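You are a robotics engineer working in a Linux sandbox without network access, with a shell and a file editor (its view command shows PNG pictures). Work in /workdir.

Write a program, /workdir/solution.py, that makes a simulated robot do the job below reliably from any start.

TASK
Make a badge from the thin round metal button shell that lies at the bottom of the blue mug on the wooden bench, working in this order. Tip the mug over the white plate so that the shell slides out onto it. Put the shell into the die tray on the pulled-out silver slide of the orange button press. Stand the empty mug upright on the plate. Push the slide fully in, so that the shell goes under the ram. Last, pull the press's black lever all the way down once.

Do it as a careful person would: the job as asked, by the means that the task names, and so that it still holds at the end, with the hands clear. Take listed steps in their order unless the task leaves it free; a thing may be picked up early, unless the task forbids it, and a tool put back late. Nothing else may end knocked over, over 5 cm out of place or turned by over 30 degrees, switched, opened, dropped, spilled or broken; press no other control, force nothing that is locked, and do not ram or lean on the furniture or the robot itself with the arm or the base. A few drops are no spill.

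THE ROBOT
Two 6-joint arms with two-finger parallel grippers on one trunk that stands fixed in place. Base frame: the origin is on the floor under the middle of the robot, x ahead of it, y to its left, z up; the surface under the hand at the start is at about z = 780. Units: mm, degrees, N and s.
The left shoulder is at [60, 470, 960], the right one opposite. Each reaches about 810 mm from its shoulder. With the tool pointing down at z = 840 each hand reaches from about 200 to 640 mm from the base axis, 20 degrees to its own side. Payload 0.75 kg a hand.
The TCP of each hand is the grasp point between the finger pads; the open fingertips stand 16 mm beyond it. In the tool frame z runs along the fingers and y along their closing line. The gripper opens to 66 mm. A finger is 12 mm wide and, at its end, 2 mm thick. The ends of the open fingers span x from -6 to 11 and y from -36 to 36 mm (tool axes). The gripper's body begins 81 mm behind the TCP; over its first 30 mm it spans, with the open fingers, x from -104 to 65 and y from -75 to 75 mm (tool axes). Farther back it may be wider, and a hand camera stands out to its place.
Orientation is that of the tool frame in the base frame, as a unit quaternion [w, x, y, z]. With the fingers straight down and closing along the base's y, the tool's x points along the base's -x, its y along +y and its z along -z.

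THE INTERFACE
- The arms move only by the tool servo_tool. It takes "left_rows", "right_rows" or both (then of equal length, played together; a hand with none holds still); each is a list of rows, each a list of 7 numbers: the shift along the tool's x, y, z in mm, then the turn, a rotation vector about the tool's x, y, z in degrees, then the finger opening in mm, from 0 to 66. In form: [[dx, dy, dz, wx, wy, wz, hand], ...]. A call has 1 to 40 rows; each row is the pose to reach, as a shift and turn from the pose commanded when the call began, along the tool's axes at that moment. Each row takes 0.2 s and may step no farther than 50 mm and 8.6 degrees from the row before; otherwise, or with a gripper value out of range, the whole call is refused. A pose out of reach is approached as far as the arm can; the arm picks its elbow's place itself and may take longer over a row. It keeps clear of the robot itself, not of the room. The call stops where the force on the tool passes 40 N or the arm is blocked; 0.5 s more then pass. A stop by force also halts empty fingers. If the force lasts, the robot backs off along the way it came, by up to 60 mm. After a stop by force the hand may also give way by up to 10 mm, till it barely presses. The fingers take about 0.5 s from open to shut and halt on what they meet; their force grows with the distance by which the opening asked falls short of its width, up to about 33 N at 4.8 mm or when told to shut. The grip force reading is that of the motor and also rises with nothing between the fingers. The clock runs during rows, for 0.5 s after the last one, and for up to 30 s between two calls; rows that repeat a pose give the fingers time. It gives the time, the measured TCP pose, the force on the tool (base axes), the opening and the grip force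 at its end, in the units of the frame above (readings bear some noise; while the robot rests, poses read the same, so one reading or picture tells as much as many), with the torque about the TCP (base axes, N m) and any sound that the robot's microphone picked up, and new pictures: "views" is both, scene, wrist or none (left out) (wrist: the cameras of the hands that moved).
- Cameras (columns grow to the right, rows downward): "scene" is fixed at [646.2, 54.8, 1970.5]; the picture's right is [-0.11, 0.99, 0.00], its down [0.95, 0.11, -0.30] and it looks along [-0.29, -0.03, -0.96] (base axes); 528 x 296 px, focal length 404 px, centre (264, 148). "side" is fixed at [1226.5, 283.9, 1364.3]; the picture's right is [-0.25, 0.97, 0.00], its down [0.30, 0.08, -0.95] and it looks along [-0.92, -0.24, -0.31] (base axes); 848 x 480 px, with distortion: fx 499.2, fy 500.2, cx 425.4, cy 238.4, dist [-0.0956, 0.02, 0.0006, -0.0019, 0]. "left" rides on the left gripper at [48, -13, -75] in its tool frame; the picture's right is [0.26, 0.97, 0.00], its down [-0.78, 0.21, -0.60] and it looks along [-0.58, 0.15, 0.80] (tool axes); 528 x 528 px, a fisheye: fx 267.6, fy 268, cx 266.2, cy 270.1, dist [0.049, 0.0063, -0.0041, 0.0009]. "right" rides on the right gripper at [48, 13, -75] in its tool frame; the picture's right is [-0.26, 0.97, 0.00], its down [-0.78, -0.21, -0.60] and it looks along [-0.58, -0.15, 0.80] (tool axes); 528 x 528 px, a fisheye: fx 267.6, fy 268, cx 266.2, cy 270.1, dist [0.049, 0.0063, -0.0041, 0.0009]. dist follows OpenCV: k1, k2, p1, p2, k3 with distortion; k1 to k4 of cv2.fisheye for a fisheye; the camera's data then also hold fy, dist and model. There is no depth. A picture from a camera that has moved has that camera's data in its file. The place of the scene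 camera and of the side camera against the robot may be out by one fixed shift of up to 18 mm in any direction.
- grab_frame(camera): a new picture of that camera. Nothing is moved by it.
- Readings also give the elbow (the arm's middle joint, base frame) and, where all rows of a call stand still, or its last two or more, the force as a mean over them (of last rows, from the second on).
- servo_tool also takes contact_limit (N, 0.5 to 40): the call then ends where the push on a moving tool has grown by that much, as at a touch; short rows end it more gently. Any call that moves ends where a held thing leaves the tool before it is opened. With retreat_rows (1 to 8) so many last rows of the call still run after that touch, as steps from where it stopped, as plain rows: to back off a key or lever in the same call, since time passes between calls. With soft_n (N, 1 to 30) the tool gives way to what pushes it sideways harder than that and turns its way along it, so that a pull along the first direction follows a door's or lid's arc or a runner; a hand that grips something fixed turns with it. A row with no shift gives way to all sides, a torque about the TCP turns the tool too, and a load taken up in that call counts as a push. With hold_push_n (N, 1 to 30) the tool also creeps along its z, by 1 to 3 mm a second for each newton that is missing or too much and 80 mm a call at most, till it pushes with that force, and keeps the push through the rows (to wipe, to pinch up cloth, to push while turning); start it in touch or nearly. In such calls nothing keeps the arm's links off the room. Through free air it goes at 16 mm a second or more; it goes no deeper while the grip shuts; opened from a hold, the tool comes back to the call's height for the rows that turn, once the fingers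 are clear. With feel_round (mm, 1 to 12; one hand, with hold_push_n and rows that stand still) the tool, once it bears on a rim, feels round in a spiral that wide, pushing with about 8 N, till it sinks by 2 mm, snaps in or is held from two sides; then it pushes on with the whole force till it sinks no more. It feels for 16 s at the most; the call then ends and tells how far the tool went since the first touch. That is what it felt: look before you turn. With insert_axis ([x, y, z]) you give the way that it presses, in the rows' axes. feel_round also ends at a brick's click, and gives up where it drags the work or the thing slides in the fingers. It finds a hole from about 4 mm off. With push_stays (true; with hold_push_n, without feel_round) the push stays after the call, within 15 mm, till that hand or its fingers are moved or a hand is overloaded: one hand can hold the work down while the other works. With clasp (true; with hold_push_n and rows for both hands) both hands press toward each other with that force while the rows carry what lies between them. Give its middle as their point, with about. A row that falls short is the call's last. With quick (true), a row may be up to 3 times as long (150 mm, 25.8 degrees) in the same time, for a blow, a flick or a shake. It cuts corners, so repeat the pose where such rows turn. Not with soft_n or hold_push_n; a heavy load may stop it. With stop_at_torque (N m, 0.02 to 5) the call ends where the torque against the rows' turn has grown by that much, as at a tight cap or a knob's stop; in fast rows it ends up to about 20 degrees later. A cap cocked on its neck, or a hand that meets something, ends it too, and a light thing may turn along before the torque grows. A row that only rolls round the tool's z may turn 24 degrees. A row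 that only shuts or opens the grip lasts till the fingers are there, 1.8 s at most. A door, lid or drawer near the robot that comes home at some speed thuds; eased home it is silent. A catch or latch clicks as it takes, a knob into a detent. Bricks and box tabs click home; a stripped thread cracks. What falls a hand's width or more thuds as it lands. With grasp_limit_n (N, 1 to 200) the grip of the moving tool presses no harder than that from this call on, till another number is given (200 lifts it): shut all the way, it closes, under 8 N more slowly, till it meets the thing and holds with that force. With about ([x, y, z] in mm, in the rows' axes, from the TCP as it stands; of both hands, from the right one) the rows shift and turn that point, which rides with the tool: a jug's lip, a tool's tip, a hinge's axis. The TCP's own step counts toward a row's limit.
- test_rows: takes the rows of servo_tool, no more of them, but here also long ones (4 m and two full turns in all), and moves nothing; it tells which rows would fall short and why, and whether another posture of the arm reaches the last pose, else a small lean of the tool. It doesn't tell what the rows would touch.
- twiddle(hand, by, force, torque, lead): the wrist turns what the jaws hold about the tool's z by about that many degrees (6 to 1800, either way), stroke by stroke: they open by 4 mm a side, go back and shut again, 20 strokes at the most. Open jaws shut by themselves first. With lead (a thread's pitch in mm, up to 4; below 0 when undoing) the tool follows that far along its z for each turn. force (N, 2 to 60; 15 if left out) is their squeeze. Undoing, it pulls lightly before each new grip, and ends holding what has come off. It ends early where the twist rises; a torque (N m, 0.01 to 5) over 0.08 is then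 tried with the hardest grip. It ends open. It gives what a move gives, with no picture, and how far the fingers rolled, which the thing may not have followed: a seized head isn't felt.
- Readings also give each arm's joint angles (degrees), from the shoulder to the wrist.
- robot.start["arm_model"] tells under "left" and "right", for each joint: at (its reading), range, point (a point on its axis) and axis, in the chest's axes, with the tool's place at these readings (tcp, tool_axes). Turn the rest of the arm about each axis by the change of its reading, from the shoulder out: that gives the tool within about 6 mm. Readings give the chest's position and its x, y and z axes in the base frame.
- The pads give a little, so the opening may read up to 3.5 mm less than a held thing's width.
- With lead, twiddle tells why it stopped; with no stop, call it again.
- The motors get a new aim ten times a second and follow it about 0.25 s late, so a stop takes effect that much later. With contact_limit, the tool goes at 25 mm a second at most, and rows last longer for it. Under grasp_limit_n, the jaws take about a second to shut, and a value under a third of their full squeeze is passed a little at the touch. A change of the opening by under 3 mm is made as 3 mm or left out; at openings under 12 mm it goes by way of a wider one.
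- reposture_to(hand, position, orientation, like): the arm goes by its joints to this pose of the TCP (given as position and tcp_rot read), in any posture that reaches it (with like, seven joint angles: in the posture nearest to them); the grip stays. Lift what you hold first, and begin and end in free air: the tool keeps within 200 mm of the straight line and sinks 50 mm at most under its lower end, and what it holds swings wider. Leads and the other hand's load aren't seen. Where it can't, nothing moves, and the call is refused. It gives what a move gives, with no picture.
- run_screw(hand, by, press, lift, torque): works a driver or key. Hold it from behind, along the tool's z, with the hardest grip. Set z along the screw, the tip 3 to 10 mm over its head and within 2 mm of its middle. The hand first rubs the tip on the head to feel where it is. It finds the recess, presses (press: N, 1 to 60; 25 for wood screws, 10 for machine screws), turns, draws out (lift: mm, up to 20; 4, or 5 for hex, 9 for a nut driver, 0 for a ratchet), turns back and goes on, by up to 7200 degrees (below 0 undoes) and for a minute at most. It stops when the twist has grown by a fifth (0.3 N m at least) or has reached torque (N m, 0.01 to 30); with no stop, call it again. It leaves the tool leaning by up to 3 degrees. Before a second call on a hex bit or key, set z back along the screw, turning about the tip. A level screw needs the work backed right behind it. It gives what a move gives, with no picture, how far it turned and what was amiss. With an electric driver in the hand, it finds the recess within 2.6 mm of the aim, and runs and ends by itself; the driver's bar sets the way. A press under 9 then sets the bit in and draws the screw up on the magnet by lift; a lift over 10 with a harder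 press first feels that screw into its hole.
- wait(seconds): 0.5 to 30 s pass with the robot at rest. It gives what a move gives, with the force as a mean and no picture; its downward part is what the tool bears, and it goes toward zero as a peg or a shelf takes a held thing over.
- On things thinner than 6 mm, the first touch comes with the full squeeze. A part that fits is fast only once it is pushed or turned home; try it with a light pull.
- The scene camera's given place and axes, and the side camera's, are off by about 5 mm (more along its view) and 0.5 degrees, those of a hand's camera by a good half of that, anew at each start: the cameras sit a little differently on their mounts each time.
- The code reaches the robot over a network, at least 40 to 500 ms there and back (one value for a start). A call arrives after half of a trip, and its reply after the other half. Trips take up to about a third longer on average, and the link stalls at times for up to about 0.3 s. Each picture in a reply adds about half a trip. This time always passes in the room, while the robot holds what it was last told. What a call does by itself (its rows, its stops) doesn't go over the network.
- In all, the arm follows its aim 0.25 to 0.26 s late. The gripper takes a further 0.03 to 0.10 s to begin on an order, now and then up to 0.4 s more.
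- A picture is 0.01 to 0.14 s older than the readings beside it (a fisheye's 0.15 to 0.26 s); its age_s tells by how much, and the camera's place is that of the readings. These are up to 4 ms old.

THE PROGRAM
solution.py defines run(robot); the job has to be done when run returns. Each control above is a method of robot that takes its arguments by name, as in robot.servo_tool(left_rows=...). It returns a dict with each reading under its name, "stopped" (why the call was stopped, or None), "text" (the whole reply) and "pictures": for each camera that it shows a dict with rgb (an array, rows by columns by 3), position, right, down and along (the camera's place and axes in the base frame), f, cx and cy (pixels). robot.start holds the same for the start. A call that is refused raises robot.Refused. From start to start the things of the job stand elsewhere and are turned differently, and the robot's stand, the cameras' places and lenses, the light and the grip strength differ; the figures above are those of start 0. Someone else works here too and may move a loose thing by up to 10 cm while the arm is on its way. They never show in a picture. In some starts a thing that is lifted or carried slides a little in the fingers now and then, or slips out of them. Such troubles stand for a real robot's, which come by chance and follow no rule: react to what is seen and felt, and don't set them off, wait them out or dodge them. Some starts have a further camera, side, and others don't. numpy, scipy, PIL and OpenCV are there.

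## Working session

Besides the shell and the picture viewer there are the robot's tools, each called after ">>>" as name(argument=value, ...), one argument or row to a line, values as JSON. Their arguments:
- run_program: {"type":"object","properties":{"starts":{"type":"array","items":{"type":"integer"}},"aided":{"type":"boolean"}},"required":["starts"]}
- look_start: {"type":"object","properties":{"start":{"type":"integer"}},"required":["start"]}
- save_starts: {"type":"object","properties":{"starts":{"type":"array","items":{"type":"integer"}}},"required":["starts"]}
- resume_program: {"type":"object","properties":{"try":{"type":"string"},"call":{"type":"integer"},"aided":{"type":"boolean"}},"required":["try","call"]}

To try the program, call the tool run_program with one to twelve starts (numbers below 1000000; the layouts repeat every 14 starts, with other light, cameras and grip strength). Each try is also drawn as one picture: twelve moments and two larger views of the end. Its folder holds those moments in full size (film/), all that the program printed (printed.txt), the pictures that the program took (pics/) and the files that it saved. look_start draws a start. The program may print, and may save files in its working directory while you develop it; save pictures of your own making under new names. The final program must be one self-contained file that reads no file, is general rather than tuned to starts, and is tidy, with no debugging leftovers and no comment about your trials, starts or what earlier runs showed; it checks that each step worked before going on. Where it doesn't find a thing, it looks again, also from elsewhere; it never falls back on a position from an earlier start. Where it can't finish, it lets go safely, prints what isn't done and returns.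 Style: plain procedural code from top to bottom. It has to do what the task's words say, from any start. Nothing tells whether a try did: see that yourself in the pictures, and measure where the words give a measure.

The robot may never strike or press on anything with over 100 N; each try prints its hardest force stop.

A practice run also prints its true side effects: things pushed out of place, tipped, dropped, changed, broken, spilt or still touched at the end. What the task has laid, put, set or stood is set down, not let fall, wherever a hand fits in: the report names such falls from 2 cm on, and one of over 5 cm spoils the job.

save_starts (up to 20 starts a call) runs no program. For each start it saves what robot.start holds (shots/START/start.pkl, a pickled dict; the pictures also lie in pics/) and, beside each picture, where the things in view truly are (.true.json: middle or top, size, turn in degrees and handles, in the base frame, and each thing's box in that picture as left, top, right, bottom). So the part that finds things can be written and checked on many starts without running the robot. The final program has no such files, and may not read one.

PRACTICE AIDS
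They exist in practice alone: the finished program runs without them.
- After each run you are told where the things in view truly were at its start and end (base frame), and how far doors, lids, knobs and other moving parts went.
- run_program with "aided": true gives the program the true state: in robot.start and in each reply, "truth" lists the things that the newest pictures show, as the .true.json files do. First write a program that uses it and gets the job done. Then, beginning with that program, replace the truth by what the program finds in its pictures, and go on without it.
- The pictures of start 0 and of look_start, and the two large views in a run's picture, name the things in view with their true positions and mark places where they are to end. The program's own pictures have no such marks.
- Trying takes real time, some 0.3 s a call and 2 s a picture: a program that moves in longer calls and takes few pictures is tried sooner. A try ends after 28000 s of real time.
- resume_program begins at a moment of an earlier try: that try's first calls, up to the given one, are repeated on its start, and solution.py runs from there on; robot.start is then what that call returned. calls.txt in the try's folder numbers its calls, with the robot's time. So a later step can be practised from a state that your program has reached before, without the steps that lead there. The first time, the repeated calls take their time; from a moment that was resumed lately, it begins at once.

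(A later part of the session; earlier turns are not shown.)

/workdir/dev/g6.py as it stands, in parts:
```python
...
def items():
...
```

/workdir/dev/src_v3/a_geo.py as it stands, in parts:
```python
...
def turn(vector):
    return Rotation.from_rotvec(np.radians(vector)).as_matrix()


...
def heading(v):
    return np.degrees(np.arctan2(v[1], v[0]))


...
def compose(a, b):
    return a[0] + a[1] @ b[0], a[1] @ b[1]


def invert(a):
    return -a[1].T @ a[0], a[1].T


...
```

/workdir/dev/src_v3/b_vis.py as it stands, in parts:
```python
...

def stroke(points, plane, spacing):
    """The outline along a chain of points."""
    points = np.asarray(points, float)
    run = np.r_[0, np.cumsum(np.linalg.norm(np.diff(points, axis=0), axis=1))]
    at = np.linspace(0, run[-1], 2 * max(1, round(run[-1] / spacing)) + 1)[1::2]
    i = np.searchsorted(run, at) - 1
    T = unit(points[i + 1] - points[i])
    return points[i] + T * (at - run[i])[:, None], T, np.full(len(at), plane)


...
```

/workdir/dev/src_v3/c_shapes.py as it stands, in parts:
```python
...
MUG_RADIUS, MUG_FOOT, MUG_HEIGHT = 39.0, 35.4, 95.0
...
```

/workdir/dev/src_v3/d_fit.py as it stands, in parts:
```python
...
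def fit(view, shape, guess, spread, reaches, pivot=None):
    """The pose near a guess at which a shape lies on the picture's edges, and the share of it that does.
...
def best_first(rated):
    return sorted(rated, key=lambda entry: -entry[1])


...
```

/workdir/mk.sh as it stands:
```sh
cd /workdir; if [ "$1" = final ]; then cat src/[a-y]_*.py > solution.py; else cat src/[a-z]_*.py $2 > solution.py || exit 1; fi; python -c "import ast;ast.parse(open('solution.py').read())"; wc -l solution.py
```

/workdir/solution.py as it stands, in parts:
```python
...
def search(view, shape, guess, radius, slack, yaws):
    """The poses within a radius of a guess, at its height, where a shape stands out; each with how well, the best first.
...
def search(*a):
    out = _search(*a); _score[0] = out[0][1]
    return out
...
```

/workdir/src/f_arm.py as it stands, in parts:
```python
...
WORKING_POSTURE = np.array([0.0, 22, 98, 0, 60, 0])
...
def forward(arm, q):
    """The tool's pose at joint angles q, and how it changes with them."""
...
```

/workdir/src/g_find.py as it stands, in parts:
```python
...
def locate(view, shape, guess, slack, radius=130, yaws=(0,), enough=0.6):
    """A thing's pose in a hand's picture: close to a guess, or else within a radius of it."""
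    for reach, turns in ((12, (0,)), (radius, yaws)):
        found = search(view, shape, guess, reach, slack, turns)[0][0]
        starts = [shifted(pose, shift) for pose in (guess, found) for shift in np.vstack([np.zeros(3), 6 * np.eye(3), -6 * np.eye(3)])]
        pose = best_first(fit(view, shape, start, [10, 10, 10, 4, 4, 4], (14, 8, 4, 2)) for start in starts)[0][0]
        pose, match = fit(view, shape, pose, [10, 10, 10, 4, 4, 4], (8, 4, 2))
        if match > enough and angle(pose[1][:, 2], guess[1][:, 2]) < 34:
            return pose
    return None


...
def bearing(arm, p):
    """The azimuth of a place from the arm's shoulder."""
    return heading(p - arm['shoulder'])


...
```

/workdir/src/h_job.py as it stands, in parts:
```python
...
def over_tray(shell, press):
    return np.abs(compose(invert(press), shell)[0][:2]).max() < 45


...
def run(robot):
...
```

>>> run_program(
  starts=[60012,70000,70001,70002,70004,70005,70006,70008,70009,70010,70012,70022],
)

```text
start 60012: the program ran to its end; ended at 239 s after 123 calls; force stops 1, the hardest at 40 N; side effects: none; picture: runs/024_start60012/film.png
truly, at the start (base frame, mm): mug middle [470.0, 198.0, 827.0], turned 90.0 degrees; dinner plate middle [421.0, -66.0, 792.0], turned 172.0 degrees; button shell middle [470.0, 180.0, 790.0], turned 90.0 degrees; button press die slide inside top [550.0, -300.0, 807.0], turned -90.0 degrees; button press die slide middle [541.0, -300.0, 808.0], slid to 100.0 (shut 0.0, open 100.0); button press lever middle [632.0, -300.0, 1065.0], turned to -0.0 degrees (shut 0.0, open 48.0)
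truly, at the end (base frame, mm): mug middle [425.0, -52.0, 834.0], turned 57.0 degrees; dinner plate middle [421.0, -66.0, 792.0], turned 172.0 degrees; button shell middle [651.0, -299.0, 810.0], turned -144.0 degrees; button press die slide inside top [650.0, -300.0, 807.0], turned -90.0 degrees; button press die slide middle [641.0, -300.0, 808.0], slid to 0.0 (shut 0.0, open 100.0); button press lever middle [632.0, -300.0, 1065.0], turned to -0.0 degrees (shut 0.0, open 48.0); pencil middle [611.0, 164.0, 783.0], turned -52.0 degrees; button press ram middle [650.0, -300.0, 874.0], slid to 0.0 (shut 0.0, open 35.0); pencil middle [643.0, 164.0, 783.0], turned 89.0 degrees; button press middle [625.0, -300.0, 875.0], turned -90.0 degrees; cupboard key middle [630.0, 307.0, 782.0], turned 180.0 degrees; pencil middle [682.0, 164.0, 783.0], turned 95.0 degrees; pencil middle [713.0, 164.0, 783.0], turned 82.0 degrees; block eraser middle [620.0, -470.0, 785.0], turned 100.0 degrees; pocket calculator middle [660.0, 390.0, 785.0], turned -86.0 degrees
truly, parts that move: button press die slide slides from 0 (shut) to 100 (open) mm: 100 at the start, -0 to 100 on the way, 0 at the end; button press lever turns from 0 (shut) to 48 (open) degrees: -0 at the start, -0 to 43.9 on the way, -0 at the end; button press ram slides from 0 (shut) to 35 (open) mm: 0 at the start, 0 to 30.5 on the way, 0 at the end; label printer power button slides from 0 (shut) to 3 (open) mm: -0 at the start, -0 to -0 on the way, -0 at the end; electric pencil sharpener shavings drawer slides from 0 (shut) to 55 (open) mm: 0 at the start, 0 to 0 on the way, 0 at the end
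The badge is pressed.

start 70000: the program ran to its end; ended at 242 s after 121 calls; force stops 1, the hardest at 40 N; side effects: none; picture: runs/024_start70000/film.png
truly, at the start (base frame, mm): mug middle [470.0, 248.0, 827.0], turned 90.0 degrees; dinner plate middle [422.0, 12.0, 792.0], turned -3.0 degrees; button shell middle [470.0, 230.0, 790.0], turned 90.0 degrees; button press die slide inside top [550.0, -250.0, 807.0], turned -90.0 degrees; button press die slide middle [541.0, -250.0, 808.0], slid to 100.0 (shut 0.0, open 100.0); button press lever middle [632.0, -250.0, 1065.0], turned to -0.0 degrees (shut 0.0, open 48.0)
truly, at the end (base frame, mm): mug middle [431.0, 25.0, 834.0], turned 71.0 degrees; dinner plate middle [422.0, 13.0, 792.0], turned -3.0 degrees; button shell middle [651.0, -248.0, 810.0], turned -167.0 degrees; button press die slide inside top [650.0, -250.0, 807.0], turned -90.0 degrees; button press die slide middle [641.0, -250.0, 808.0], slid to 0.1 (shut 0.0, open 100.0); button press lever middle [632.0, -250.0, 1065.0], turned to -0.0 degrees (shut 0.0, open 48.0); pencil middle [611.0, 214.0, 783.0], turned -52.0 degrees; button press ram middle [650.0, -250.0, 874.0], slid to 0.0 (shut 0.0, open 35.0); pencil middle [643.0, 214.0, 783.0], turned 89.0 degrees; button press middle [625.0, -250.0, 875.0], turned -90.0 degrees; cupboard key middle [630.0, 357.0, 782.0], turned 180.0 degrees; pencil middle [682.0, 214.0, 783.0], turned 95.0 degrees; pencil middle [713.0, 214.0, 783.0], turned 82.0 degrees; pocket calculator middle [660.0, 440.0, 785.0], turned -86.0 degrees; block eraser middle [620.0, -420.0, 785.0], turned 100.0 degrees
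truly, parts that move: button press die slide slides from 0 (shut) to 100 (open) mm: 100 at the start, -0 to 100 on the way, 0.1 at the end; button press lever turns from 0 (shut) to 48 (open) degrees: -0 at the start, -0 to 43.9 on the way, -0 at the end; button press ram slides from 0 (shut) to 35 (open) mm: 0 at the start, 0 to 30.5 on the way, 0 at the end; label printer power button slides from 0 (shut) to 3 (open) mm: -0 at the start, -0 to -0 on the way, -0 at the end; electric pencil sharpener shavings drawer slides from 0 (shut) to 55 (open) mm: 0 at the start, 0 to 0 on the way, 0 at the end
The badge is pressed.

start 70001: the program ran to its end; ended at 209 s after 118 calls; force stops 1, the hardest at 40 N; side effects: none; picture: runs/024_start70001/film.png
truly, at the start (base frame, mm): mug middle [520.0, 248.0, 827.0], turned 90.0 degrees; dinner plate middle [480.0, 9.0, 792.0], turned 93.0 degrees; button shell middle [520.0, 230.0, 790.0], turned 90.0 degrees; button press die slide inside top [600.0, -250.0, 807.0], turned -90.0 degrees; button press die slide middle [591.0, -250.0, 808.0], slid to 100.0 (shut 0.0, open 100.0); button press lever middle [682.0, -250.0, 1065.0], turned to -0.0 degrees (shut 0.0, open 48.0)
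truly, at the end (base frame, mm): mug middle [494.0, 19.0, 834.0], turned 50.0 degrees; dinner plate middle [480.0, 9.0, 792.0], turned 93.0 degrees; button shell middle [703.0, -247.0, 810.0], turned -69.0 degrees; button press die slide inside top [700.0, -250.0, 807.0], turned -90.0 degrees; button press die slide middle [691.0, -250.0, 808.0], slid to 0.0 (shut 0.0, open 100.0); button press lever middle [682.0, -250.0, 1065.0], turned to -0.0 degrees (shut 0.0, open 48.0); pencil middle [661.0, 214.0, 783.0], turned -52.0 degrees; button press ram middle [700.0, -250.0, 874.0], slid to 0.0 (shut 0.0, open 35.0); pencil middle [693.0, 214.0, 783.0], turned 89.0 degrees; button press middle [675.0, -250.0, 875.0], turned -90.0 degrees; cupboard key middle [680.0, 357.0, 782.0], turned 180.0 degrees; pencil middle [732.0, 214.0, 783.0], turned 95.0 degrees; pencil middle [763.0, 214.0, 783.0], turned 82.0 degrees; pocket calculator middle [710.0, 440.0, 785.0], turned -86.0 degrees; block eraser middle [670.0, -420.0, 785.0], turned 100.0 degrees
truly, parts that move: button press die slide slides from 0 (shut) to 100 (open) mm: 100 at the start, -0 to 100 on the way, 0 at the end; button press lever turns from 0 (shut) to 48 (open) degrees: -0 at the start, -0 to 43.9 on the way, -0 at the end; button press ram slides from 0 (shut) to 35 (open) mm: 0 at the start, 0 to 30.4 on the way, 0 at the end; label printer power button slides from 0 (shut) to 3 (open) mm: -0 at the start, -0 to -0 on the way, -0 at the end; electric pencil sharpener shavings drawer slides from 0 (shut) to 55 (open) mm: 0 at the start, 0 to 0 on the way, 0 at the end
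The badge is pressed.

start 70002: the program ran to its end; ended at 240 s after 112 calls; force stops 1, the hardest at 40 N; side effects: none; picture: runs/024_start70002/film.png
truly, at the start (base frame, mm): mug middle [520.0, 198.0, 827.0], turned 90.0 degrees; dinner plate middle [459.0, -63.0, 792.0], turned -82.0 degrees; button shell middle [520.0, 180.0, 790.0], turned 90.0 degrees; button press die slide inside top [600.0, -300.0, 807.0], turned -90.0 degrees; button press die slide middle [591.0, -300.0, 808.0], slid to 100.0 (shut 0.0, open 100.0); button press lever middle [682.0, -300.0, 1065.0], turned to -0.0 degrees (shut 0.0, open 48.0)
truly, at the end (base frame, mm): mug middle [457.0, -47.0, 834.0], turned 65.0 degrees; dinner plate middle [459.0, -62.0, 792.0], turned -82.0 degrees; button shell middle [704.0, -299.0, 810.0], turned -122.0 degrees; button press die slide inside top [700.0, -300.0, 807.0], turned -90.0 degrees; button press die slide middle [691.0, -300.0, 808.0], slid to 0.0 (shut 0.0, open 100.0); button press lever middle [682.0, -300.0, 1065.0], turned to -0.0 degrees (shut 0.0, open 48.0); button press ram middle [700.0, -300.0, 874.0], slid to 0.0 (shut 0.0, open 35.0); pencil middle [661.0, 164.0, 783.0], turned -52.0 degrees; pencil middle [693.0, 164.0, 783.0], turned 89.0 degrees; button press middle [675.0, -300.0, 875.0], turned -90.0 degrees; cupboard key middle [680.0, 307.0, 782.0], turned 180.0 degrees; pencil middle [732.0, 164.0, 783.0], turned 95.0 degrees; pencil middle [763.0, 164.0, 783.0], turned 82.0 degrees; block eraser middle [670.0, -470.0, 785.0], turned 100.0 degrees
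truly, parts that move: button press die slide slides from 0 (shut) to 100 (open) mm: 100 at the start, -0 to 100 on the way, 0 at the end; button press lever turns from 0 (shut) to 48 (open) degrees: -0 at the start, -0 to 43.9 on the way, -0 at the end; button press ram slides from 0 (shut) to 35 (open) mm: 0 at the start, 0 to 30.4 on the way, 0 at the end; label printer print button slides from 0 (shut) to 3 (open) mm: -0 at the start, -0 to -0 on the way, -0 at the end; electric pencil sharpener shavings drawer slides from 0 (shut) to 55 (open) mm: 0 at the start, 0 to 0 on the way, 0 at the end
The badge is pressed.

start 70004: the program ran to its end; ended at 262 s after 118 calls; force stops 1, the hardest at 40 N; side effects: none; picture: runs/024_start70004/film.png
truly, at the start (base frame, mm): mug middle [520.0, 298.0, 827.0], turned 90.0 degrees; dinner plate middle [461.0, 37.0, 792.0], turned 177.0 degrees; button shell middle [520.0, 280.0, 790.0], turned 90.0 degrees; button press die slide inside top [600.0, -200.0, 807.0], turned -90.0 degrees; button press die slide middle [591.0, -200.0, 808.0], slid to 100.0 (shut 0.0, open 100.0); button press lever middle [682.0, -200.0, 1065.0], turned to -0.0 degrees (shut 0.0, open 48.0)
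truly, at the end (base frame, mm): mug middle [454.0, 52.0, 834.0], turned 65.0 degrees; dinner plate middle [461.0, 37.0, 792.0], turned 177.0 degrees; button shell middle [702.0, -199.0, 810.0], turned -74.0 degrees; button press die slide inside top [700.0, -200.0, 807.0], turned -90.0 degrees; button press die slide middle [691.0, -200.0, 808.0], slid to 0.0 (shut 0.0, open 100.0); button press lever middle [682.0, -200.0, 1065.0], turned to -0.0 degrees (shut 0.0, open 48.0); button press ram middle [700.0, -200.0, 874.0], slid to 0.0 (shut 0.0, open 35.0); pencil middle [661.0, 264.0, 783.0], turned -52.0 degrees; pencil middle [693.0, 264.0, 783.0], turned 89.0 degrees; button press middle [675.0, -200.0, 875.0], turned -90.0 degrees; cupboard key middle [680.0, 407.0, 782.0], turned 180.0 degrees; pencil middle [732.0, 264.0, 783.0], turned 95.0 degrees; pencil middle [763.0, 264.0, 783.0], turned 82.0 degrees; block eraser middle [670.0, -370.0, 785.0], turned 100.0 degrees
truly, parts that move: button press die slide slides from 0 (shut) to 100 (open) mm: 100 at the start, -0 to 100 on the way, 0 at the end; button press lever turns from 0 (shut) to 48 (open) degrees: -0 at the start, -0 to 43.9 on the way, -0 at the end; button press ram slides from 0 (shut) to 35 (open) mm: 0 at the start, 0 to 30.4 on the way, 0 at the end; label printer power button slides from 0 (shut) to 3 (open) mm: -0 at the start, -0 to -0 on the way, -0 at the end; electric pencil sharpener shavings drawer slides from 0 (shut) to 55 (open) mm: 0 at the start, 0 to 0 on the way, 0 at the end
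The badge is pressed.

start 70005: the program ran to its end; ended at 254 s after 119 calls; force stops 1, the hardest at 40 N; side effects: none; picture: runs/024_start70005/film.png
truly, at the start (base frame, mm): mug middle [470.0, 248.0, 827.0], turned 90.0 degrees; dinner plate middle [430.0, -12.0, 792.0], turned -84.0 degrees; button shell middle [470.0, 230.0, 790.0], turned 90.0 degrees; button press die slide inside top [550.0, -250.0, 807.0], turned -90.0 degrees; button press die slide middle [541.0, -250.0, 808.0], slid to 100.0 (shut 0.0, open 100.0); button press lever middle [632.0, -250.0, 1065.0], turned to -0.0 degrees (shut 0.0, open 48.0)
truly, at the end (base frame, mm): mug middle [437.0, 5.0, 834.0], turned 67.0 degrees; dinner plate middle [430.0, -12.0, 792.0], turned -84.0 degrees; button shell middle [652.0, -249.0, 810.0], turned -170.0 degrees; button press die slide inside top [650.0, -250.0, 807.0], turned -90.0 degrees; button press die slide middle [641.0, -250.0, 808.0], slid to 0.0 (shut 0.0, open 100.0); button press lever middle [632.0, -250.0, 1065.0], turned to -0.0 degrees (shut 0.0, open 48.0); pencil middle [611.0, 214.0, 783.0], turned -52.0 degrees; button press ram middle [650.0, -250.0, 874.0], slid to 0.0 (shut 0.0, open 35.0); pencil middle [643.0, 214.0, 783.0], turned 89.0 degrees; button press middle [625.0, -250.0, 875.0], turned -90.0 degrees; cupboard key middle [630.0, 357.0, 782.0], turned 180.0 degrees; pencil middle [682.0, 214.0, 783.0], turned 95.0 degrees; pencil middle [713.0, 214.0, 783.0], turned 82.0 degrees; pocket calculator middle [660.0, 440.0, 785.0], turned -86.0 degrees; block eraser middle [620.0, -420.0, 785.0], turned 100.0 degrees
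truly, parts that move: button press die slide slides from 0 (shut) to 100 (open) mm: 100 at the start, -0 to 100 on the way, 0 at the end; button press lever turns from 0 (shut) to 48 (open) degrees: -0 at the start, -0 to 43.9 on the way, -0 at the end; button press ram slides from 0 (shut) to 35 (open) mm: 0 at the start, 0 to 30.4 on the way, 0 at the end; label printer print button slides from 0 (shut) to 3 (open) mm: -0 at the start, -0 to -0 on the way, -0 at the end; label printer power button slides from 0 (shut) to 3 (open) mm: -0 at the start, -0 to -0 on the way, -0 at the end; electric pencil sharpener shavings drawer slides from 0 (shut) to 55 (open) mm: 0 at the start, 0 to 0 on the way, 0 at the end
The badge is pressed.

start 70006: the program ran to its end; ended at 251 s after 116 calls; force stops 1, the hardest at 40 N; side effects: none; picture: runs/024_start70006/film.png
truly, at the start (base frame, mm): mug middle [470.0, 248.0, 827.0], turned 90.0 degrees; dinner plate middle [437.0, -31.0, 792.0], turned -93.0 degrees; button shell middle [470.0, 230.0, 790.0], turned 90.0 degrees; button press die slide inside top [550.0, -250.0, 807.0], turned -90.0 degrees; button press die slide middle [541.0, -250.0, 808.0], slid to 100.0 (shut 0.0, open 100.0); button press lever middle [632.0, -250.0, 1065.0], turned to -0.0 degrees (shut 0.0, open 48.0)
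truly, at the end (base frame, mm): mug middle [439.0, -19.0, 834.0], turned 82.0 degrees; dinner plate middle [437.0, -30.0, 792.0], turned -93.0 degrees; button shell middle [652.0, -247.0, 810.0], turned 165.0 degrees; button press die slide inside top [650.0, -250.0, 807.0], turned -90.0 degrees; button press die slide middle [641.0, -250.0, 808.0], slid to 0.0 (shut 0.0, open 100.0); button press lever middle [632.0, -250.0, 1065.0], turned to -0.0 degrees (shut 0.0, open 48.0); pencil middle [611.0, 214.0, 783.0], turned -52.0 degrees; button press ram middle [650.0, -250.0, 874.0], slid to 0.0 (shut 0.0, open 35.0); pencil middle [643.0, 214.0, 783.0], turned 89.0 degrees; button press middle [625.0, -250.0, 875.0], turned -90.0 degrees; pencil middle [682.0, 214.0, 783.0], turned 95.0 degrees; cupboard key middle [630.0, 357.0, 782.0], turned 180.0 degrees; pencil middle [713.0, 214.0, 783.0], turned 82.0 degrees; block eraser middle [620.0, -420.0, 785.0], turned 100.0 degrees; pocket calculator middle [660.0, 440.0, 785.0], turned -86.0 degrees
truly, parts that move: button press die slide slides from 0 (shut) to 100 (open) mm: 100 at the start, -0 to 100 on the way, 0 at the end; button press lever turns from 0 (shut) to 48 (open) degrees: -0 at the start, -0 to 43.9 on the way, -0 at the end; button press ram slides from 0 (shut) to 35 (open) mm: 0 at the start, 0 to 30.4 on the way, 0 at the end; label printer power button slides from 0 (shut) to 3 (open) mm: -0 at the start, -0 to -0 on the way, -0 at the end; electric pencil sharpener shavings drawer slides from 0 (shut) to 55 (open) mm: 0 at the start, 0 to 0 on the way, 0 at the end
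The badge is pressed.

start 70008: the program ran to its end; ended at 217 s after 120 calls; force stops 1, the hardest at 40 N; side effects: none; picture: runs/024_start70008/film.png
truly, at the start (base frame, mm): mug middle [470.0, 198.0, 827.0], turned 90.0 degrees; dinner plate middle [421.0, -66.0, 792.0], turned 172.0 degrees; button shell middle [470.0, 180.0, 790.0], turned 90.0 degrees; button press die slide inside top [550.0, -300.0, 807.0], turned -90.0 degrees; button press die slide middle [541.0, -300.0, 808.0], slid to 100.0 (shut 0.0, open 100.0); button press lever middle [632.0, -300.0, 1065.0], turned to -0.0 degrees (shut 0.0, open 48.0)
truly, at the end (base frame, mm): mug middle [419.0, -49.0, 834.0], turned 54.0 degrees; dinner plate middle [421.0, -65.0, 792.0], turned 172.0 degrees; button shell middle [651.0, -299.0, 810.0], turned -163.0 degrees; button press die slide inside top [650.0, -300.0, 807.0], turned -90.0 degrees; button press die slide middle [641.0, -300.0, 808.0], slid to 0.0 (shut 0.0, open 100.0); button press lever middle [632.0, -300.0, 1065.0], turned to -0.0 degrees (shut 0.0, open 48.0); pencil middle [611.0, 164.0, 783.0], turned -52.0 degrees; button press ram middle [650.0, -300.0, 874.0], slid to 0.0 (shut 0.0, open 35.0); pencil middle [643.0, 164.0, 783.0], turned 89.0 degrees; button press middle [625.0, -300.0, 875.0], turned -90.0 degrees; cupboard key middle [630.0, 307.0, 782.0], turned 180.0 degrees; pencil middle [682.0, 164.0, 783.0], turned 95.0 degrees; pencil middle [713.0, 164.0, 783.0], turned 82.0 degrees; pocket calculator middle [660.0, 390.0, 785.0], turned -86.0 degrees; block eraser middle [620.0, -470.0, 785.0], turned 100.0 degrees
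truly, parts that move: button press die slide slides from 0 (shut) to 100 (open) mm: 100 at the start, -0 to 100 on the way, 0 at the end; button press lever turns from 0 (shut) to 48 (open) degrees: -0 at the start, -0 to 43.9 on the way, -0 at the end; button press ram slides from 0 (shut) to 35 (open) mm: 0 at the start, 0 to 30.4 on the way, 0 at the end; label printer power button slides from 0 (shut) to 3 (open) mm: -0 at the start, -0 to -0 on the way, -0 at the end; electric pencil sharpener shavings drawer slides from 0 (shut) to 55 (open) mm: 0 at the start, 0 to 0 on the way, 0 at the end
The badge is pressed.

start 70009: the program ran to its end; ended at 223 s after 115 calls; force stops 1, the hardest at 40 N; side effects: none; picture: runs/024_start70009/film.png
truly, at the start (base frame, mm): mug middle [470.0, 248.0, 827.0], turned 90.0 degrees; dinner plate middle [424.0, 5.0, 792.0], turned 84.0 degrees; button shell middle [470.0, 230.0, 790.0], turned 90.0 degrees; button press die slide inside top [550.0, -250.0, 807.0], turned -90.0 degrees; button press die slide middle [541.0, -250.0, 808.0], slid to 100.0 (shut 0.0, open 100.0); button press lever middle [632.0, -250.0, 1065.0], turned to -0.0 degrees (shut 0.0, open 48.0)
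truly, at the end (base frame, mm): mug middle [425.0, 24.0, 834.0], turned 70.0 degrees; dinner plate middle [424.0, 5.0, 792.0], turned 83.0 degrees; button shell middle [653.0, -248.0, 810.0], turned -160.0 degrees; button press die slide inside top [650.0, -250.0, 807.0], turned -90.0 degrees; button press die slide middle [641.0, -250.0, 808.0], slid to 0.0 (shut 0.0, open 100.0); button press lever middle [632.0, -250.0, 1065.0], turned to -0.0 degrees (shut 0.0, open 48.0); pencil middle [611.0, 214.0, 783.0], turned -52.0 degrees; button press ram middle [650.0, -250.0, 874.0], slid to 0.0 (shut 0.0, open 35.0); pencil middle [643.0, 214.0, 783.0], turned 89.0 degrees; button press middle [625.0, -250.0, 875.0], turned -90.0 degrees; cupboard key middle [630.0, 357.0, 782.0], turned 180.0 degrees; pencil middle [682.0, 214.0, 783.0], turned 95.0 degrees; pencil middle [713.0, 214.0, 783.0], turned 82.0 degrees; pocket calculator middle [660.0, 440.0, 785.0], turned -86.0 degrees; block eraser middle [620.0, -420.0, 785.0], turned 100.0 degrees
truly, parts that move: button press die slide slides from 0 (shut) to 100 (open) mm: 100 at the start, -0 to 100 on the way, 0 at the end; button press lever turns from 0 (shut) to 48 (open) degrees: -0 at the start, -0 to 43.9 on the way, -0 at the end; button press ram slides from 0 (shut) to 35 (open) mm: 0 at the start, 0 to 30.5 on the way, 0 at the end; label printer print button slides from 0 (shut) to 3 (open) mm: -0 at the start, -0 to -0 on the way, -0 at the end; label printer power button slides from 0 (shut) to 3 (open) mm: -0 at the start, -0 to -0 on the way, -0 at the end; electric pencil sharpener shavings drawer slides from 0 (shut) to 55 (open) mm: 0 at the start, 0 to 0 on the way, 0 at the end
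The badge is pressed.

start 70010: the program ran to its end; ended at 232 s after 120 calls; force stops 1, the hardest at 40 N; side effects: none; picture: runs/024_start70010/film.png
truly, at the start (base frame, mm): mug middle [570.0, 248.0, 827.0], turned 90.0 degrees; dinner plate middle [543.0, -7.0, 792.0], turned -97.0 degrees; button shell middle [570.0, 230.0, 790.0], turned 90.0 degrees; button press die slide inside top [650.0, -250.0, 807.0], turned -90.0 degrees; button press die slide middle [641.0, -250.0, 808.0], slid to 100.0 (shut 0.0, open 100.0); button press lever middle [732.0, -250.0, 1065.0], turned to -0.0 degrees (shut 0.0, open 48.0)
truly, at the end (base frame, mm): mug middle [546.0, 11.0, 834.0], turned 75.0 degrees; dinner plate middle [543.0, -7.0, 792.0], turned -97.0 degrees; button shell middle [751.0, -248.0, 810.0], turned -130.0 degrees; button press die slide inside top [750.0, -250.0, 807.0], turned -90.0 degrees; button press die slide middle [741.0, -250.0, 808.0], slid to 0.0 (shut 0.0, open 100.0); button press lever middle [732.0, -250.0, 1065.0], turned to -0.0 degrees (shut 0.0, open 48.0); pencil middle [711.0, 214.0, 783.0], turned -52.0 degrees; button press ram middle [750.0, -250.0, 874.0], slid to 0.0 (shut 0.0, open 35.0); pencil middle [743.0, 214.0, 783.0], turned 89.0 degrees; button press middle [725.0, -250.0, 875.0], turned -90.0 degrees; cupboard key middle [730.0, 357.0, 782.0], turned 180.0 degrees; pencil middle [782.0, 214.0, 783.0], turned 95.0 degrees; pencil middle [813.0, 214.0, 783.0], turned 82.0 degrees; block eraser middle [720.0, -420.0, 785.0], turned 100.0 degrees; pocket calculator middle [760.0, 440.0, 785.0], turned -86.0 degrees
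truly, parts that move: button press die slide slides from 0 (shut) to 100 (open) mm: 100 at the start, -0 to 100 on the way, 0 at the end; button press lever turns from 0 (shut) to 48 (open) degrees: -0 at the start, -0 to 43.9 on the way, -0 at the end; button press ram slides from 0 (shut) to 35 (open) mm: 0 at the start, 0 to 30.4 on the way, 0 at the end; label printer power button slides from 0 (shut) to 3 (open) mm: -0 at the start, -0 to -0 on the way, -0 at the end; electric pencil sharpener shavings drawer slides from 0 (shut) to 55 (open) mm: 0 at the start, 0 to 0 on the way, 0 at the end
The badge is pressed.

start 70012: the program ran to its end; ended at 220 s after 121 calls; force stops 1, the hardest at 40 N; side effects: none; picture: runs/024_start70012/film.png
truly, at the start (base frame, mm): mug middle [570.0, 248.0, 827.0], turned 90.0 degrees; dinner plate middle [532.0, 34.0, 792.0], turned 175.0 degrees; button shell middle [570.0, 230.0, 790.0], turned 90.0 degrees; button press die slide inside top [650.0, -250.0, 807.0], turned -90.0 degrees; button press die slide middle [641.0, -250.0, 808.0], slid to 100.0 (shut 0.0, open 100.0); button press lever middle [732.0, -250.0, 1065.0], turned to -0.0 degrees (shut 0.0, open 48.0)
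truly, at the end (base frame, mm): mug middle [530.0, 43.0, 834.0], turned 79.0 degrees; dinner plate middle [532.0, 34.0, 792.0], turned 175.0 degrees; button shell middle [753.0, -250.0, 810.0], turned -19.0 degrees; button press die slide inside top [750.0, -250.0, 807.0], turned -90.0 degrees; button press die slide middle [741.0, -250.0, 808.0], slid to 0.0 (shut 0.0, open 100.0); button press lever middle [732.0, -250.0, 1065.0], turned to -0.0 degrees (shut 0.0, open 48.0); pencil middle [711.0, 214.0, 783.0], turned -52.0 degrees; button press ram middle [750.0, -250.0, 874.0], slid to 0.0 (shut 0.0, open 35.0); pencil middle [743.0, 214.0, 783.0], turned 89.0 degrees; button press middle [725.0, -250.0, 875.0], turned -90.0 degrees; cupboard key middle [730.0, 357.0, 782.0], turned 180.0 degrees; pencil middle [782.0, 214.0, 783.0], turned 95.0 degrees; pencil middle [813.0, 214.0, 783.0], turned 82.0 degrees; pocket calculator middle [760.0, 440.0, 785.0], turned -86.0 degrees; block eraser middle [720.0, -420.0, 785.0], turned 100.0 degrees
truly, parts that move: button press die slide slides from 0 (shut) to 100 (open) mm: 100 at the start, -0 to 100 on the way, 0 at the end; button press lever turns from 0 (shut) to 48 (open) degrees: -0 at the start, -0 to 43.9 on the way, -0 at the end; button press ram slides from 0 (shut) to 35 (open) mm: 0 at the start, 0 to 30.5 on the way, 0 at the end; label printer print button slides from 0 (shut) to 3 (open) mm: -0 at the start, -0 to -0 on the way, -0 at the end; label printer power button slides from 0 (shut) to 3 (open) mm: -0 at the start, -0 to -0 on the way, -0 at the end; electric pencil sharpener shavings drawer slides from 0 (shut) to 55 (open) mm: 0 at the start, 0 to 0 on the way, 0 at the end
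The badge is pressed.

start 70022: the program ran to its end; ended at 263 s after 121 calls; force stops 1, the hardest at 40 N; side effects: none; picture: runs/024_start70022/film.png
truly, at the start (base frame, mm): mug middle [470.0, 198.0, 827.0], turned 90.0 degrees; dinner plate middle [421.0, -66.0, 792.0], turned 172.0 degrees; button shell middle [470.0, 180.0, 790.0], turned 90.0 degrees; button press die slide inside top [550.0, -300.0, 807.0], turned -90.0 degrees; button press die slide middle [541.0, -300.0, 808.0], slid to 100.0 (shut 0.0, open 100.0); button press lever middle [632.0, -300.0, 1065.0], turned to -0.0 degrees (shut 0.0, open 48.0)
truly, at the end (base frame, mm): mug middle [430.0, -57.0, 834.0], turned 64.0 degrees; dinner plate middle [421.0, -66.0, 792.0], turned 172.0 degrees; button shell middle [652.0, -299.0, 810.0], turned -63.0 degrees; button press die slide inside top [650.0, -300.0, 807.0], turned -90.0 degrees; button press die slide middle [641.0, -300.0, 808.0], slid to 0.0 (shut 0.0, open 100.0); button press lever middle [632.0, -300.0, 1065.0], turned to -0.0 degrees (shut 0.0, open 48.0); pencil middle [611.0, 164.0, 783.0], turned -52.0 degrees; button press ram middle [650.0, -300.0, 874.0], slid to 0.0 (shut 0.0, open 35.0); pencil middle [643.0, 164.0, 783.0], turned 89.0 degrees; button press middle [625.0, -300.0, 875.0], turned -90.0 degrees; cupboard key middle [630.0, 307.0, 782.0], turned 180.0 degrees; pencil middle [682.0, 164.0, 783.0], turned 95.0 degrees; pencil middle [713.0, 164.0, 783.0], turned 82.0 degrees; block eraser middle [620.0, -470.0, 785.0], turned 100.0 degrees
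truly, parts that move: button press die slide slides from 0 (shut) to 100 (open) mm: 100 at the start, -0 to 100 on the way, 0 at the end; button press lever turns from 0 (shut) to 48 (open) degrees: -0 at the start, -0 to 43.9 on the way, -0 at the end; button press ram slides from 0 (shut) to 35 (open) mm: 0 at the start, 0 to 30.4 on the way, 0 at the end; label printer power button slides from 0 (shut) to 3 (open) mm: -0 at the start, -0 to -0 on the way, -0 at the end; electric pencil sharpener shavings drawer slides from 0 (shut) to 55 (open) mm: 0 at the start, 0 to 0 on the way, 0 at the end
The badge is pressed.
```

```bash
cd /workdir; python dev/stats.py 024; for d in runs/024_*; do echo "== $d $(grep -c ease_slide $d/trace.txt)"; grep "ease_slide" $d/trace.txt | tail -2 | sed 's/r push_slide\/ease_slide_home//' | cut -c1-125; done; rm -rf dev/src_v4; cp -r src dev/src_v4
```

```text
60012 n123 t239 up-22>-4 ['[2.7 1.9 2.1] tilt 0.8']  
70000 n121 t242 up-24>-19 ['[0.8 2.4 2.5] tilt 0.8']  
70001 n118 t209 up-24>-16 ['[4. 4.2 2.5] tilt 1.2']  
70002 n112 t240 up-24>-6 ['[4.8 1.3 2.4] tilt 1.1']  
70004 n118 t262 up-25>-6 ['[1. 1.1 3.2] tilt 1.0']  
70005 n119 t254 up-22>-10 ['[2.9 1.2 2.6] tilt 0.8']  
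70006 n116 t251 up-25>-22 ['[1.2 3. 3. ] tilt 0.7']  
70008 n120 t217 up-22>1 ['[0.8 1.2 2.4] tilt 0.4']  
70009 n115 t223 up-22>-20 ['[4. 3.2 2.5] tilt 1.0']  
70010 n120 t232 up-25>-12 ['[0.2 2. 3.3] tilt 0.8']  
70012 n121 t220 up-18>-15 ['[2.3 0.1 3.1] tilt 0.8']  
70022 n121 t263 up-24>-15 ['[2.4 1.7 2.3] tilt 0.6']  
== runs/024_start60012 7
104 t200  [ 576 -296  815] err [-6.5  1.4 -2.8] 1d g0.0 F[-34 -10  12] q[ 22  34  94 -23  27 -50]  
105 t202  [ 576 -296  815] err [-9.9  1.3 -2.8] 2d g0.0 F[0 1 6] q[ 23  34  93 -24  28 -50] stopped in row 8 (right hand): th
== runs/024_start70000 7
104 t204  [ 577 -248  817] err [-4.5 -0.3 -1.6] 1d g0.0 F[-30 -14  10] q[ 28  37  88 -27  31 -42]  
105 t205  [ 576 -248  817] err [-7.9 -0.2 -2. ] 1d g0.0 F[-1  1  5] q[ 28  37  87 -27  32 -42] stopped in row 5 (right hand):
== runs/024_start70001 5
100 t174  [ 627 -247  816] err [-2.1  1.5 -0.9] 1d g0.0 F[-34 -14   7] q[ 26  45  73 -21  38 -50]  
101 t175  [ 627 -247  816] err [-5.6  1.6 -1.3] 1d g0.0 F[-1  1  4] q[ 26  45  72 -20  38 -50] stopped in row 3 (right hand):
== runs/024_start70002 6
 94 t199  [ 626 -297  815] err [-5.7  1.  -2.5] 1d g0.0 F[-28  -7   8] q[ 21  42  79 -20  34 -54]  
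 95 t201  [ 625 -297  814] err [-9.   1.  -2.7] 2d g0.0 F[6 3 5] q[ 21  42  79 -20  35 -55] stopped in row 9 (right hand): th
== runs/024_start70004 6
100 t220  [ 627 -196  815] err [-4.1  2.5 -1.9] 1d g0.0 F[-32 -16   6] q[ 30  50  63 -22  44 -46]  
101 t221  [ 626 -196  815] err [-7.7  2.7 -2.4] 2d g0.0 F[-6 -2  1] q[ 30  50  62 -21  45 -47] stopped in row 4 (right hand):
== runs/024_start70005 7
101 t213  [ 571 -243  815] err [-6.4  2.3 -2.7] 1d g0.0 F[-35 -15  10] q[ 29  37  89 -26  31 -41]  
102 t215  [ 570 -243  815] err [-10.2   2.3  -2.9] 1d g0.0 F[2 3 5] q[ 29  37  89 -27  31 -41] stopped in row 8 (right hand):
== runs/024_start70006 6
 98 t209  [ 581 -247  816] err [-3.7  1.6 -2. ] 1d g0.0 F[-21  -9   6] q[ 28  38  86 -26  32 -42]  
 99 t211  [ 581 -247  816] err [-6.6  1.6 -2.2] 2d g0.0 F[-5 -2  4] q[ 28  38  86 -25  33 -42] stopped in row 7 (right hand):
== runs/024_start70008 7
102 t181  [ 577 -297  815] err [-5.4  1.  -2. ] 1d g0.0 F[-26  -8   6] q[ 23  34  94 -25  27 -47]  
103 t184  [ 576 -297  815] err [-8.6  1.1 -2.3] 1d g0.0 F[-1  1  4] q[ 23  34  94 -26  28 -46] stopped in row 9 (right hand):
== runs/024_start70009 5
 96 t183  [ 572 -245  817] err [-3.7  2.4 -1.3] 1d g0.0 F[-24 -11   7] q[ 29  37  88 -28  32 -39]  
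 97 t185  [ 572 -245  817] err [-7.1  2.6 -1.6] 1d g0.0 F[-2  1  5] q[ 29  37  88 -27  33 -40] stopped in row 8 (right hand):
== runs/024_start70010 6
102 t194  [ 670 -245  816] err [-3.9  1.1 -1.7] 1d g0.0 F[-36 -14   7] q[ 24  54  56 -16  45 -57]  
103 t195  [ 670 -244  816] err [-6.9  1.3 -1.9] 1d g0.0 F[10  5  4] q[ 24  54  55 -17  46 -57] stopped in row 4 (right hand):
== runs/024_start70012 5
103 t182  [ 674 -246  817] err [-1.1  2.8 -0.9] 1d g0.0 F[-32 -13   5] q[ 24  54  54 -18  46 -54]  
104 t184  [ 674 -246  817] err [-4.3  3.1 -1.1] 1d g0.0 F[-3 -2  2] q[ 24  55  54 -18  46 -55] stopped in row 5 (right hand):
== runs/024_start70022 7
104 t222  [ 577 -298  816] err [-5.6 -1.1 -1.8] 2d g0.0 F[-31 -12  14] q[ 22  34  93 -23  27 -50]  
105 t224  [ 577 -298  815] err [-9.1 -1.3 -2. ] 2d g0.0 F[-4 -1  4] q[ 22  34  93 -23  28 -50] stopped in row 8 (right hand):
```

View /workdir/runs/024_start70010/film.png

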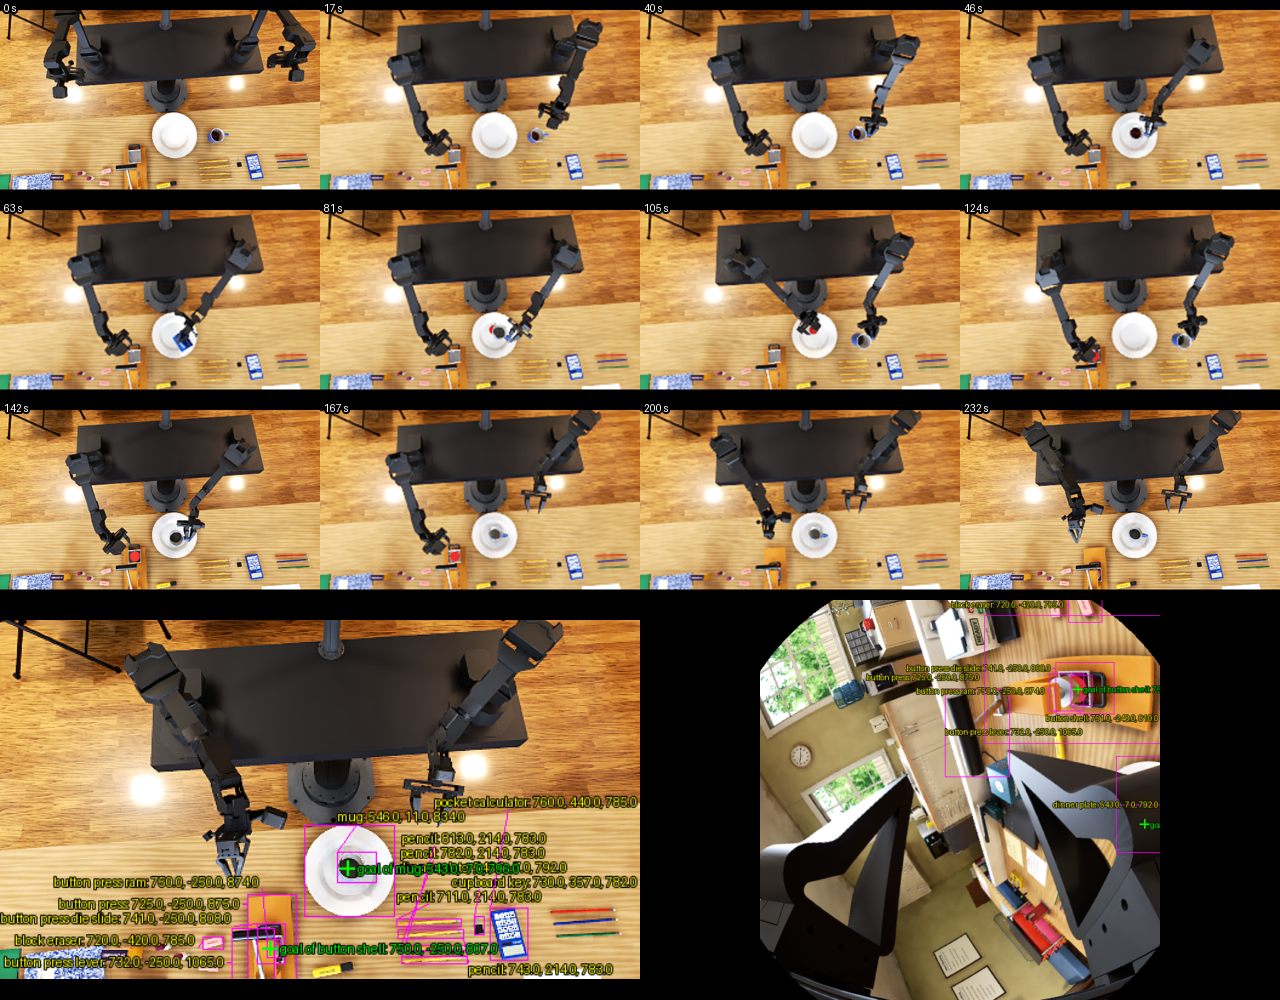

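```bash
cd /workdir && sh mk.sh final && python - <<'E'
import ast,collections,re,builtins
src=open('solution.py').read(); t=ast.parse(src)
loads=collections.Counter(n.id for n in ast.walk(t) if isinstance(n,ast.Name) and isinstance(n.ctx,ast.Load))
top=[]
for n in t.body:
    if isinstance(n,(ast.FunctionDef,ast.ClassDef)): top.append(n.name)
    elif isinstance(n,ast.Assign): top+= [x.id for tg in n.targets for x in ast.walk(tg) if isinstance(x,ast.Name)]
    elif isinstance(n,(ast.Import,ast.ImportFrom)): top+=[(a.asname or a.name) for a in n.names]
print('unused top:',[x for x in top if not loads[x]])
print('dups:',[x for x,c in collections.Counter(top).items() if c>1])
for f in ast.walk(t):
    if isinstance(f,ast.FunctionDef):
        L={n.id for n in ast.walk(f) if isinstance(n,ast.Name) and isinstance(n.ctx,ast.Load)}
        S={n.id for n in ast.walk(f) if isinstance(n,ast.Name) and isinstance(n.ctx,ast.Store)}|{a.arg for a in f.args.args}
        u=S-L-{'_'}
        if u: print(f.name,'unused',u)
        sh=S&set(top)
        if sh: print(f.name,'shadows',sh)
allnames=set(top)|set(dir(builtins))|{n.id for n in ast.walk(t) if isinstance(n,ast.Name) and isinstance(n.ctx,ast.Store)}|{a.arg for n in ast.walk(t) if isinstance(n,ast.arguments) for a in n.args+([n.kwarg] if n.kwarg else [])}|{n.name for n in ast.walk(t) if isinstance(n,(ast.FunctionDef,ast.ExceptHandler))}
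print('undefined',set(loads)-allnames)
print('longest',max(len(l) for l in src.split('\n')), sum(len(l)>140 for l in src.split('\n')))
print([l for l in src.split('\n') if re.search(r'open\(|truth|pickle|print\(|trial|debug|start \d',l)])
E
```

```text
1206 solution.py
unused top: []
dups: []
stroke shadows {'run'}
plate_shape unused {'eye'}
shell_face_shape unused {'eye'}
undefined set()
longest 150 4
["        print('The badge is pressed.')", '        print(f"Stopped: {trouble}. Not done: {\', \'.join(steps)}.")']
```

```bash
cd /workdir && awk 'length>132{print FILENAME": "length": "$0}' src/[a-y]*.py; grep -n "run\b" src/c_shapes.py
```

```text
src/c_shapes.py: 137:     clear = ~((np.hypot(ray[..., 0], ray[..., 1]) < MUG_RADIUS + 2) & (np.abs(ray[..., 2] - MUG_HEIGHT / 2) < MUG_HEIGHT / 2 + 2)).any(1)
src/e_eye.py: 147:     finger = np.array([[-36, 8, -80], [-1.35, 0, 15.6], [7.8, 0, 15.6], [7.8, 3, 15.6], [15, 18, -20], [27, 27, -32], [30, 50, -55], [0, 60, -80]])
src/f_arm.py: 137:         parts = [(forward(arm, WORKING_POSTURE + offsets)[0][0] - forward(arm, WORKING_POSTURE)[0][0]) / 5, offsets / [3, 2, 2, 5, 3, 4]]
src/g_find.py: 135:         starts = [shifted(pose, shift) for pose in (guess, found) for shift in np.vstack([np.zeros(3), 6 * np.eye(3), -6 * np.eye(3)])]
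src/h_job.py: 143:     starts = [compose(view['tool'], compose((np.zeros(3), turn([0, swing, roll])), left['held'])) for swing in (0, 10, -10) for roll in (0, 8)]
src/h_job.py: 136:     pose, match = best_first(fit(view, mug_shape, start, [3, 3, 3, 5, 5, 5], (20, 12, 6, 3, 2), view['tool'][0]) for start in starts)[0]
src/h_job.py: 136:     azimuths = [heading(press[1][:, 0]) + 45] if over_tray(shell, press) else bearing(right, shell[0]) + np.array([0, -15, 15, -30, 30])
src/h_job.py: 150:         fits = [(*fit(view, partial(press_shape, pushed=pushed), guess, [10, 10, 10, 4, 4, 4], (10, 5, 2)), pushed) for pushed in range(100, -1, -10)]
src/h_job.py: 146:     steps = ['tip the shell onto the plate', 'put it into the die tray', 'stand the mug on the plate', 'push the slide in', 'pull the lever down']
```

```bash
cd /workdir && python - <<'E'
def sub(f,pairs):
    s=open(f).read()
    for a,b in pairs:
        assert s.count(a)==1,(f,a,s.count(a)); s=s.replace(a,b)
    open(f,'w').write(s)
import glob
f=[x for x in glob.glob('src/[a-y]*.py') if 'def stroke' in open(x).read()][0]
sub(f,[("""    run = np.r_[0, np.cumsum(np.linalg.norm(np.diff(points, axis=0), axis=1))]
    at = np.linspace(0, run[-1], 2 * max(1, round(run[-1] / spacing)) + 1)[1::2]
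    i = np.searchsorted(run, at) - 1""","""    length = np.r_[0, np.cumsum(np.linalg.norm(np.diff(points, axis=0), axis=1))]
    at = np.linspace(0, length[-1], 2 * max(1, round(length[-1] / spacing)) + 1)[1::2]
    i = np.searchsorted(length, at) - 1"""),("(at - run[i])","(at - length[i])")])
sub('src/c_shapes.py',[("""    clear = ~((np.hypot(ray[..., 0], ray[..., 1]) < MUG_RADIUS + 2) & (np.abs(ray[..., 2] - MUG_HEIGHT / 2) < MUG_HEIGHT / 2 + 2)).any(1)
""","""    inside = (np.hypot(ray[..., 0], ray[..., 1]) < MUG_RADIUS + 2) & (np.abs(ray[..., 2] - MUG_HEIGHT / 2) < MUG_HEIGHT / 2 + 2)
    clear = ~inside.any(1)
""")])
sub('src/e_eye.py',[("[7.8, 3, 15.6], [15, 18, -20], [27, 27, -32]","[7.8, 3, 15.6],\n                       [15, 18, -20], [27, 27, -32]")])
sub('src/f_arm.py',[("""        parts = [(forward(arm, WORKING_POSTURE + offsets)[0][0] - forward(arm, WORKING_POSTURE)[0][0]) / 5, offsets / [3, 2, 2, 5, 3, 4]]
""","""        shift = forward(arm, WORKING_POSTURE + offsets)[0][0] - forward(arm, WORKING_POSTURE)[0][0]
        parts = [shift / 5, offsets / [3, 2, 2, 5, 3, 4]]
""")])
sub('src/g_find.py',[("""    for reach, turns in ((12, (0,)), (radius, yaws)):
""","""    shifts = np.vstack([np.zeros(3), 6 * np.eye(3), -6 * np.eye(3)])
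    for reach, turns in ((12, (0,)), (radius, yaws)):
"""),("for shift in np.vstack([np.zeros(3), 6 * np.eye(3), -6 * np.eye(3)])]","for shift in shifts]")])
sub('src/h_job.py',[("""    starts = [compose(view['tool'], compose((np.zeros(3), turn([0, swing, roll])), left['held'])) for swing in (0, 10, -10) for roll in (0, 8)]
    pose, match = best_first(fit(view, mug_shape, start, [3, 3, 3, 5, 5, 5], (20, 12, 6, 3, 2), view['tool'][0]) for start in starts)[0]
    if match > 0.4:
        left['held'] = compose(invert(view['tool']), pose)
""","""    p, R = view['tool']
    starts = [compose((p, R @ turn([0, swing, roll])), left['held']) for swing in (0, 10, -10) for roll in (0, 8)]
    pose, match = best_first(fit(view, mug_shape, start, [3, 3, 3, 5, 5, 5], (20, 12, 6, 3, 2), p) for start in starts)[0]
    if match > 0.4:
        left['held'] = compose(invert(view['tool']), pose)
"""),("""    azimuths = [heading(press[1][:, 0]) + 45] if over_tray(shell, press) else bearing(right, shell[0]) + np.array([0, -15, 15, -30, 30])
""","""    if over_tray(shell, press):
        azimuths = [heading(press[1][:, 0]) + 45]
    else:
        azimuths = bearing(right, shell[0]) + np.array([0, -15, 15, -30, 30])
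"""),("""(10, 5, 2)), pushed) for pushed in range(100, -1, -10)]""","""(10, 5, 2)), pushed)
                for pushed in range(100, -1, -10)]"""),
("""'stand the mug on the plate', 'push the slide in',""","""'stand the mug on the plate',
             'push the slide in',""")])
E
sh mk.sh; diff -r src dev/src_v4 | grep -c '^<'; python -c "print([(n,n%14) for n in (81234,92345,103456,114567,125678,136789,147890,158901,169012,170123,181234,192345)])"
```

```text
1321 solution.py
23
[(81234, 6), (92345, 1), (103456, 10), (114567, 5), (125678, 0), (136789, 9), (147890, 8), (158901, 1), (169012, 4), (170123, 9), (181234, 4), (192345, 13)]
```

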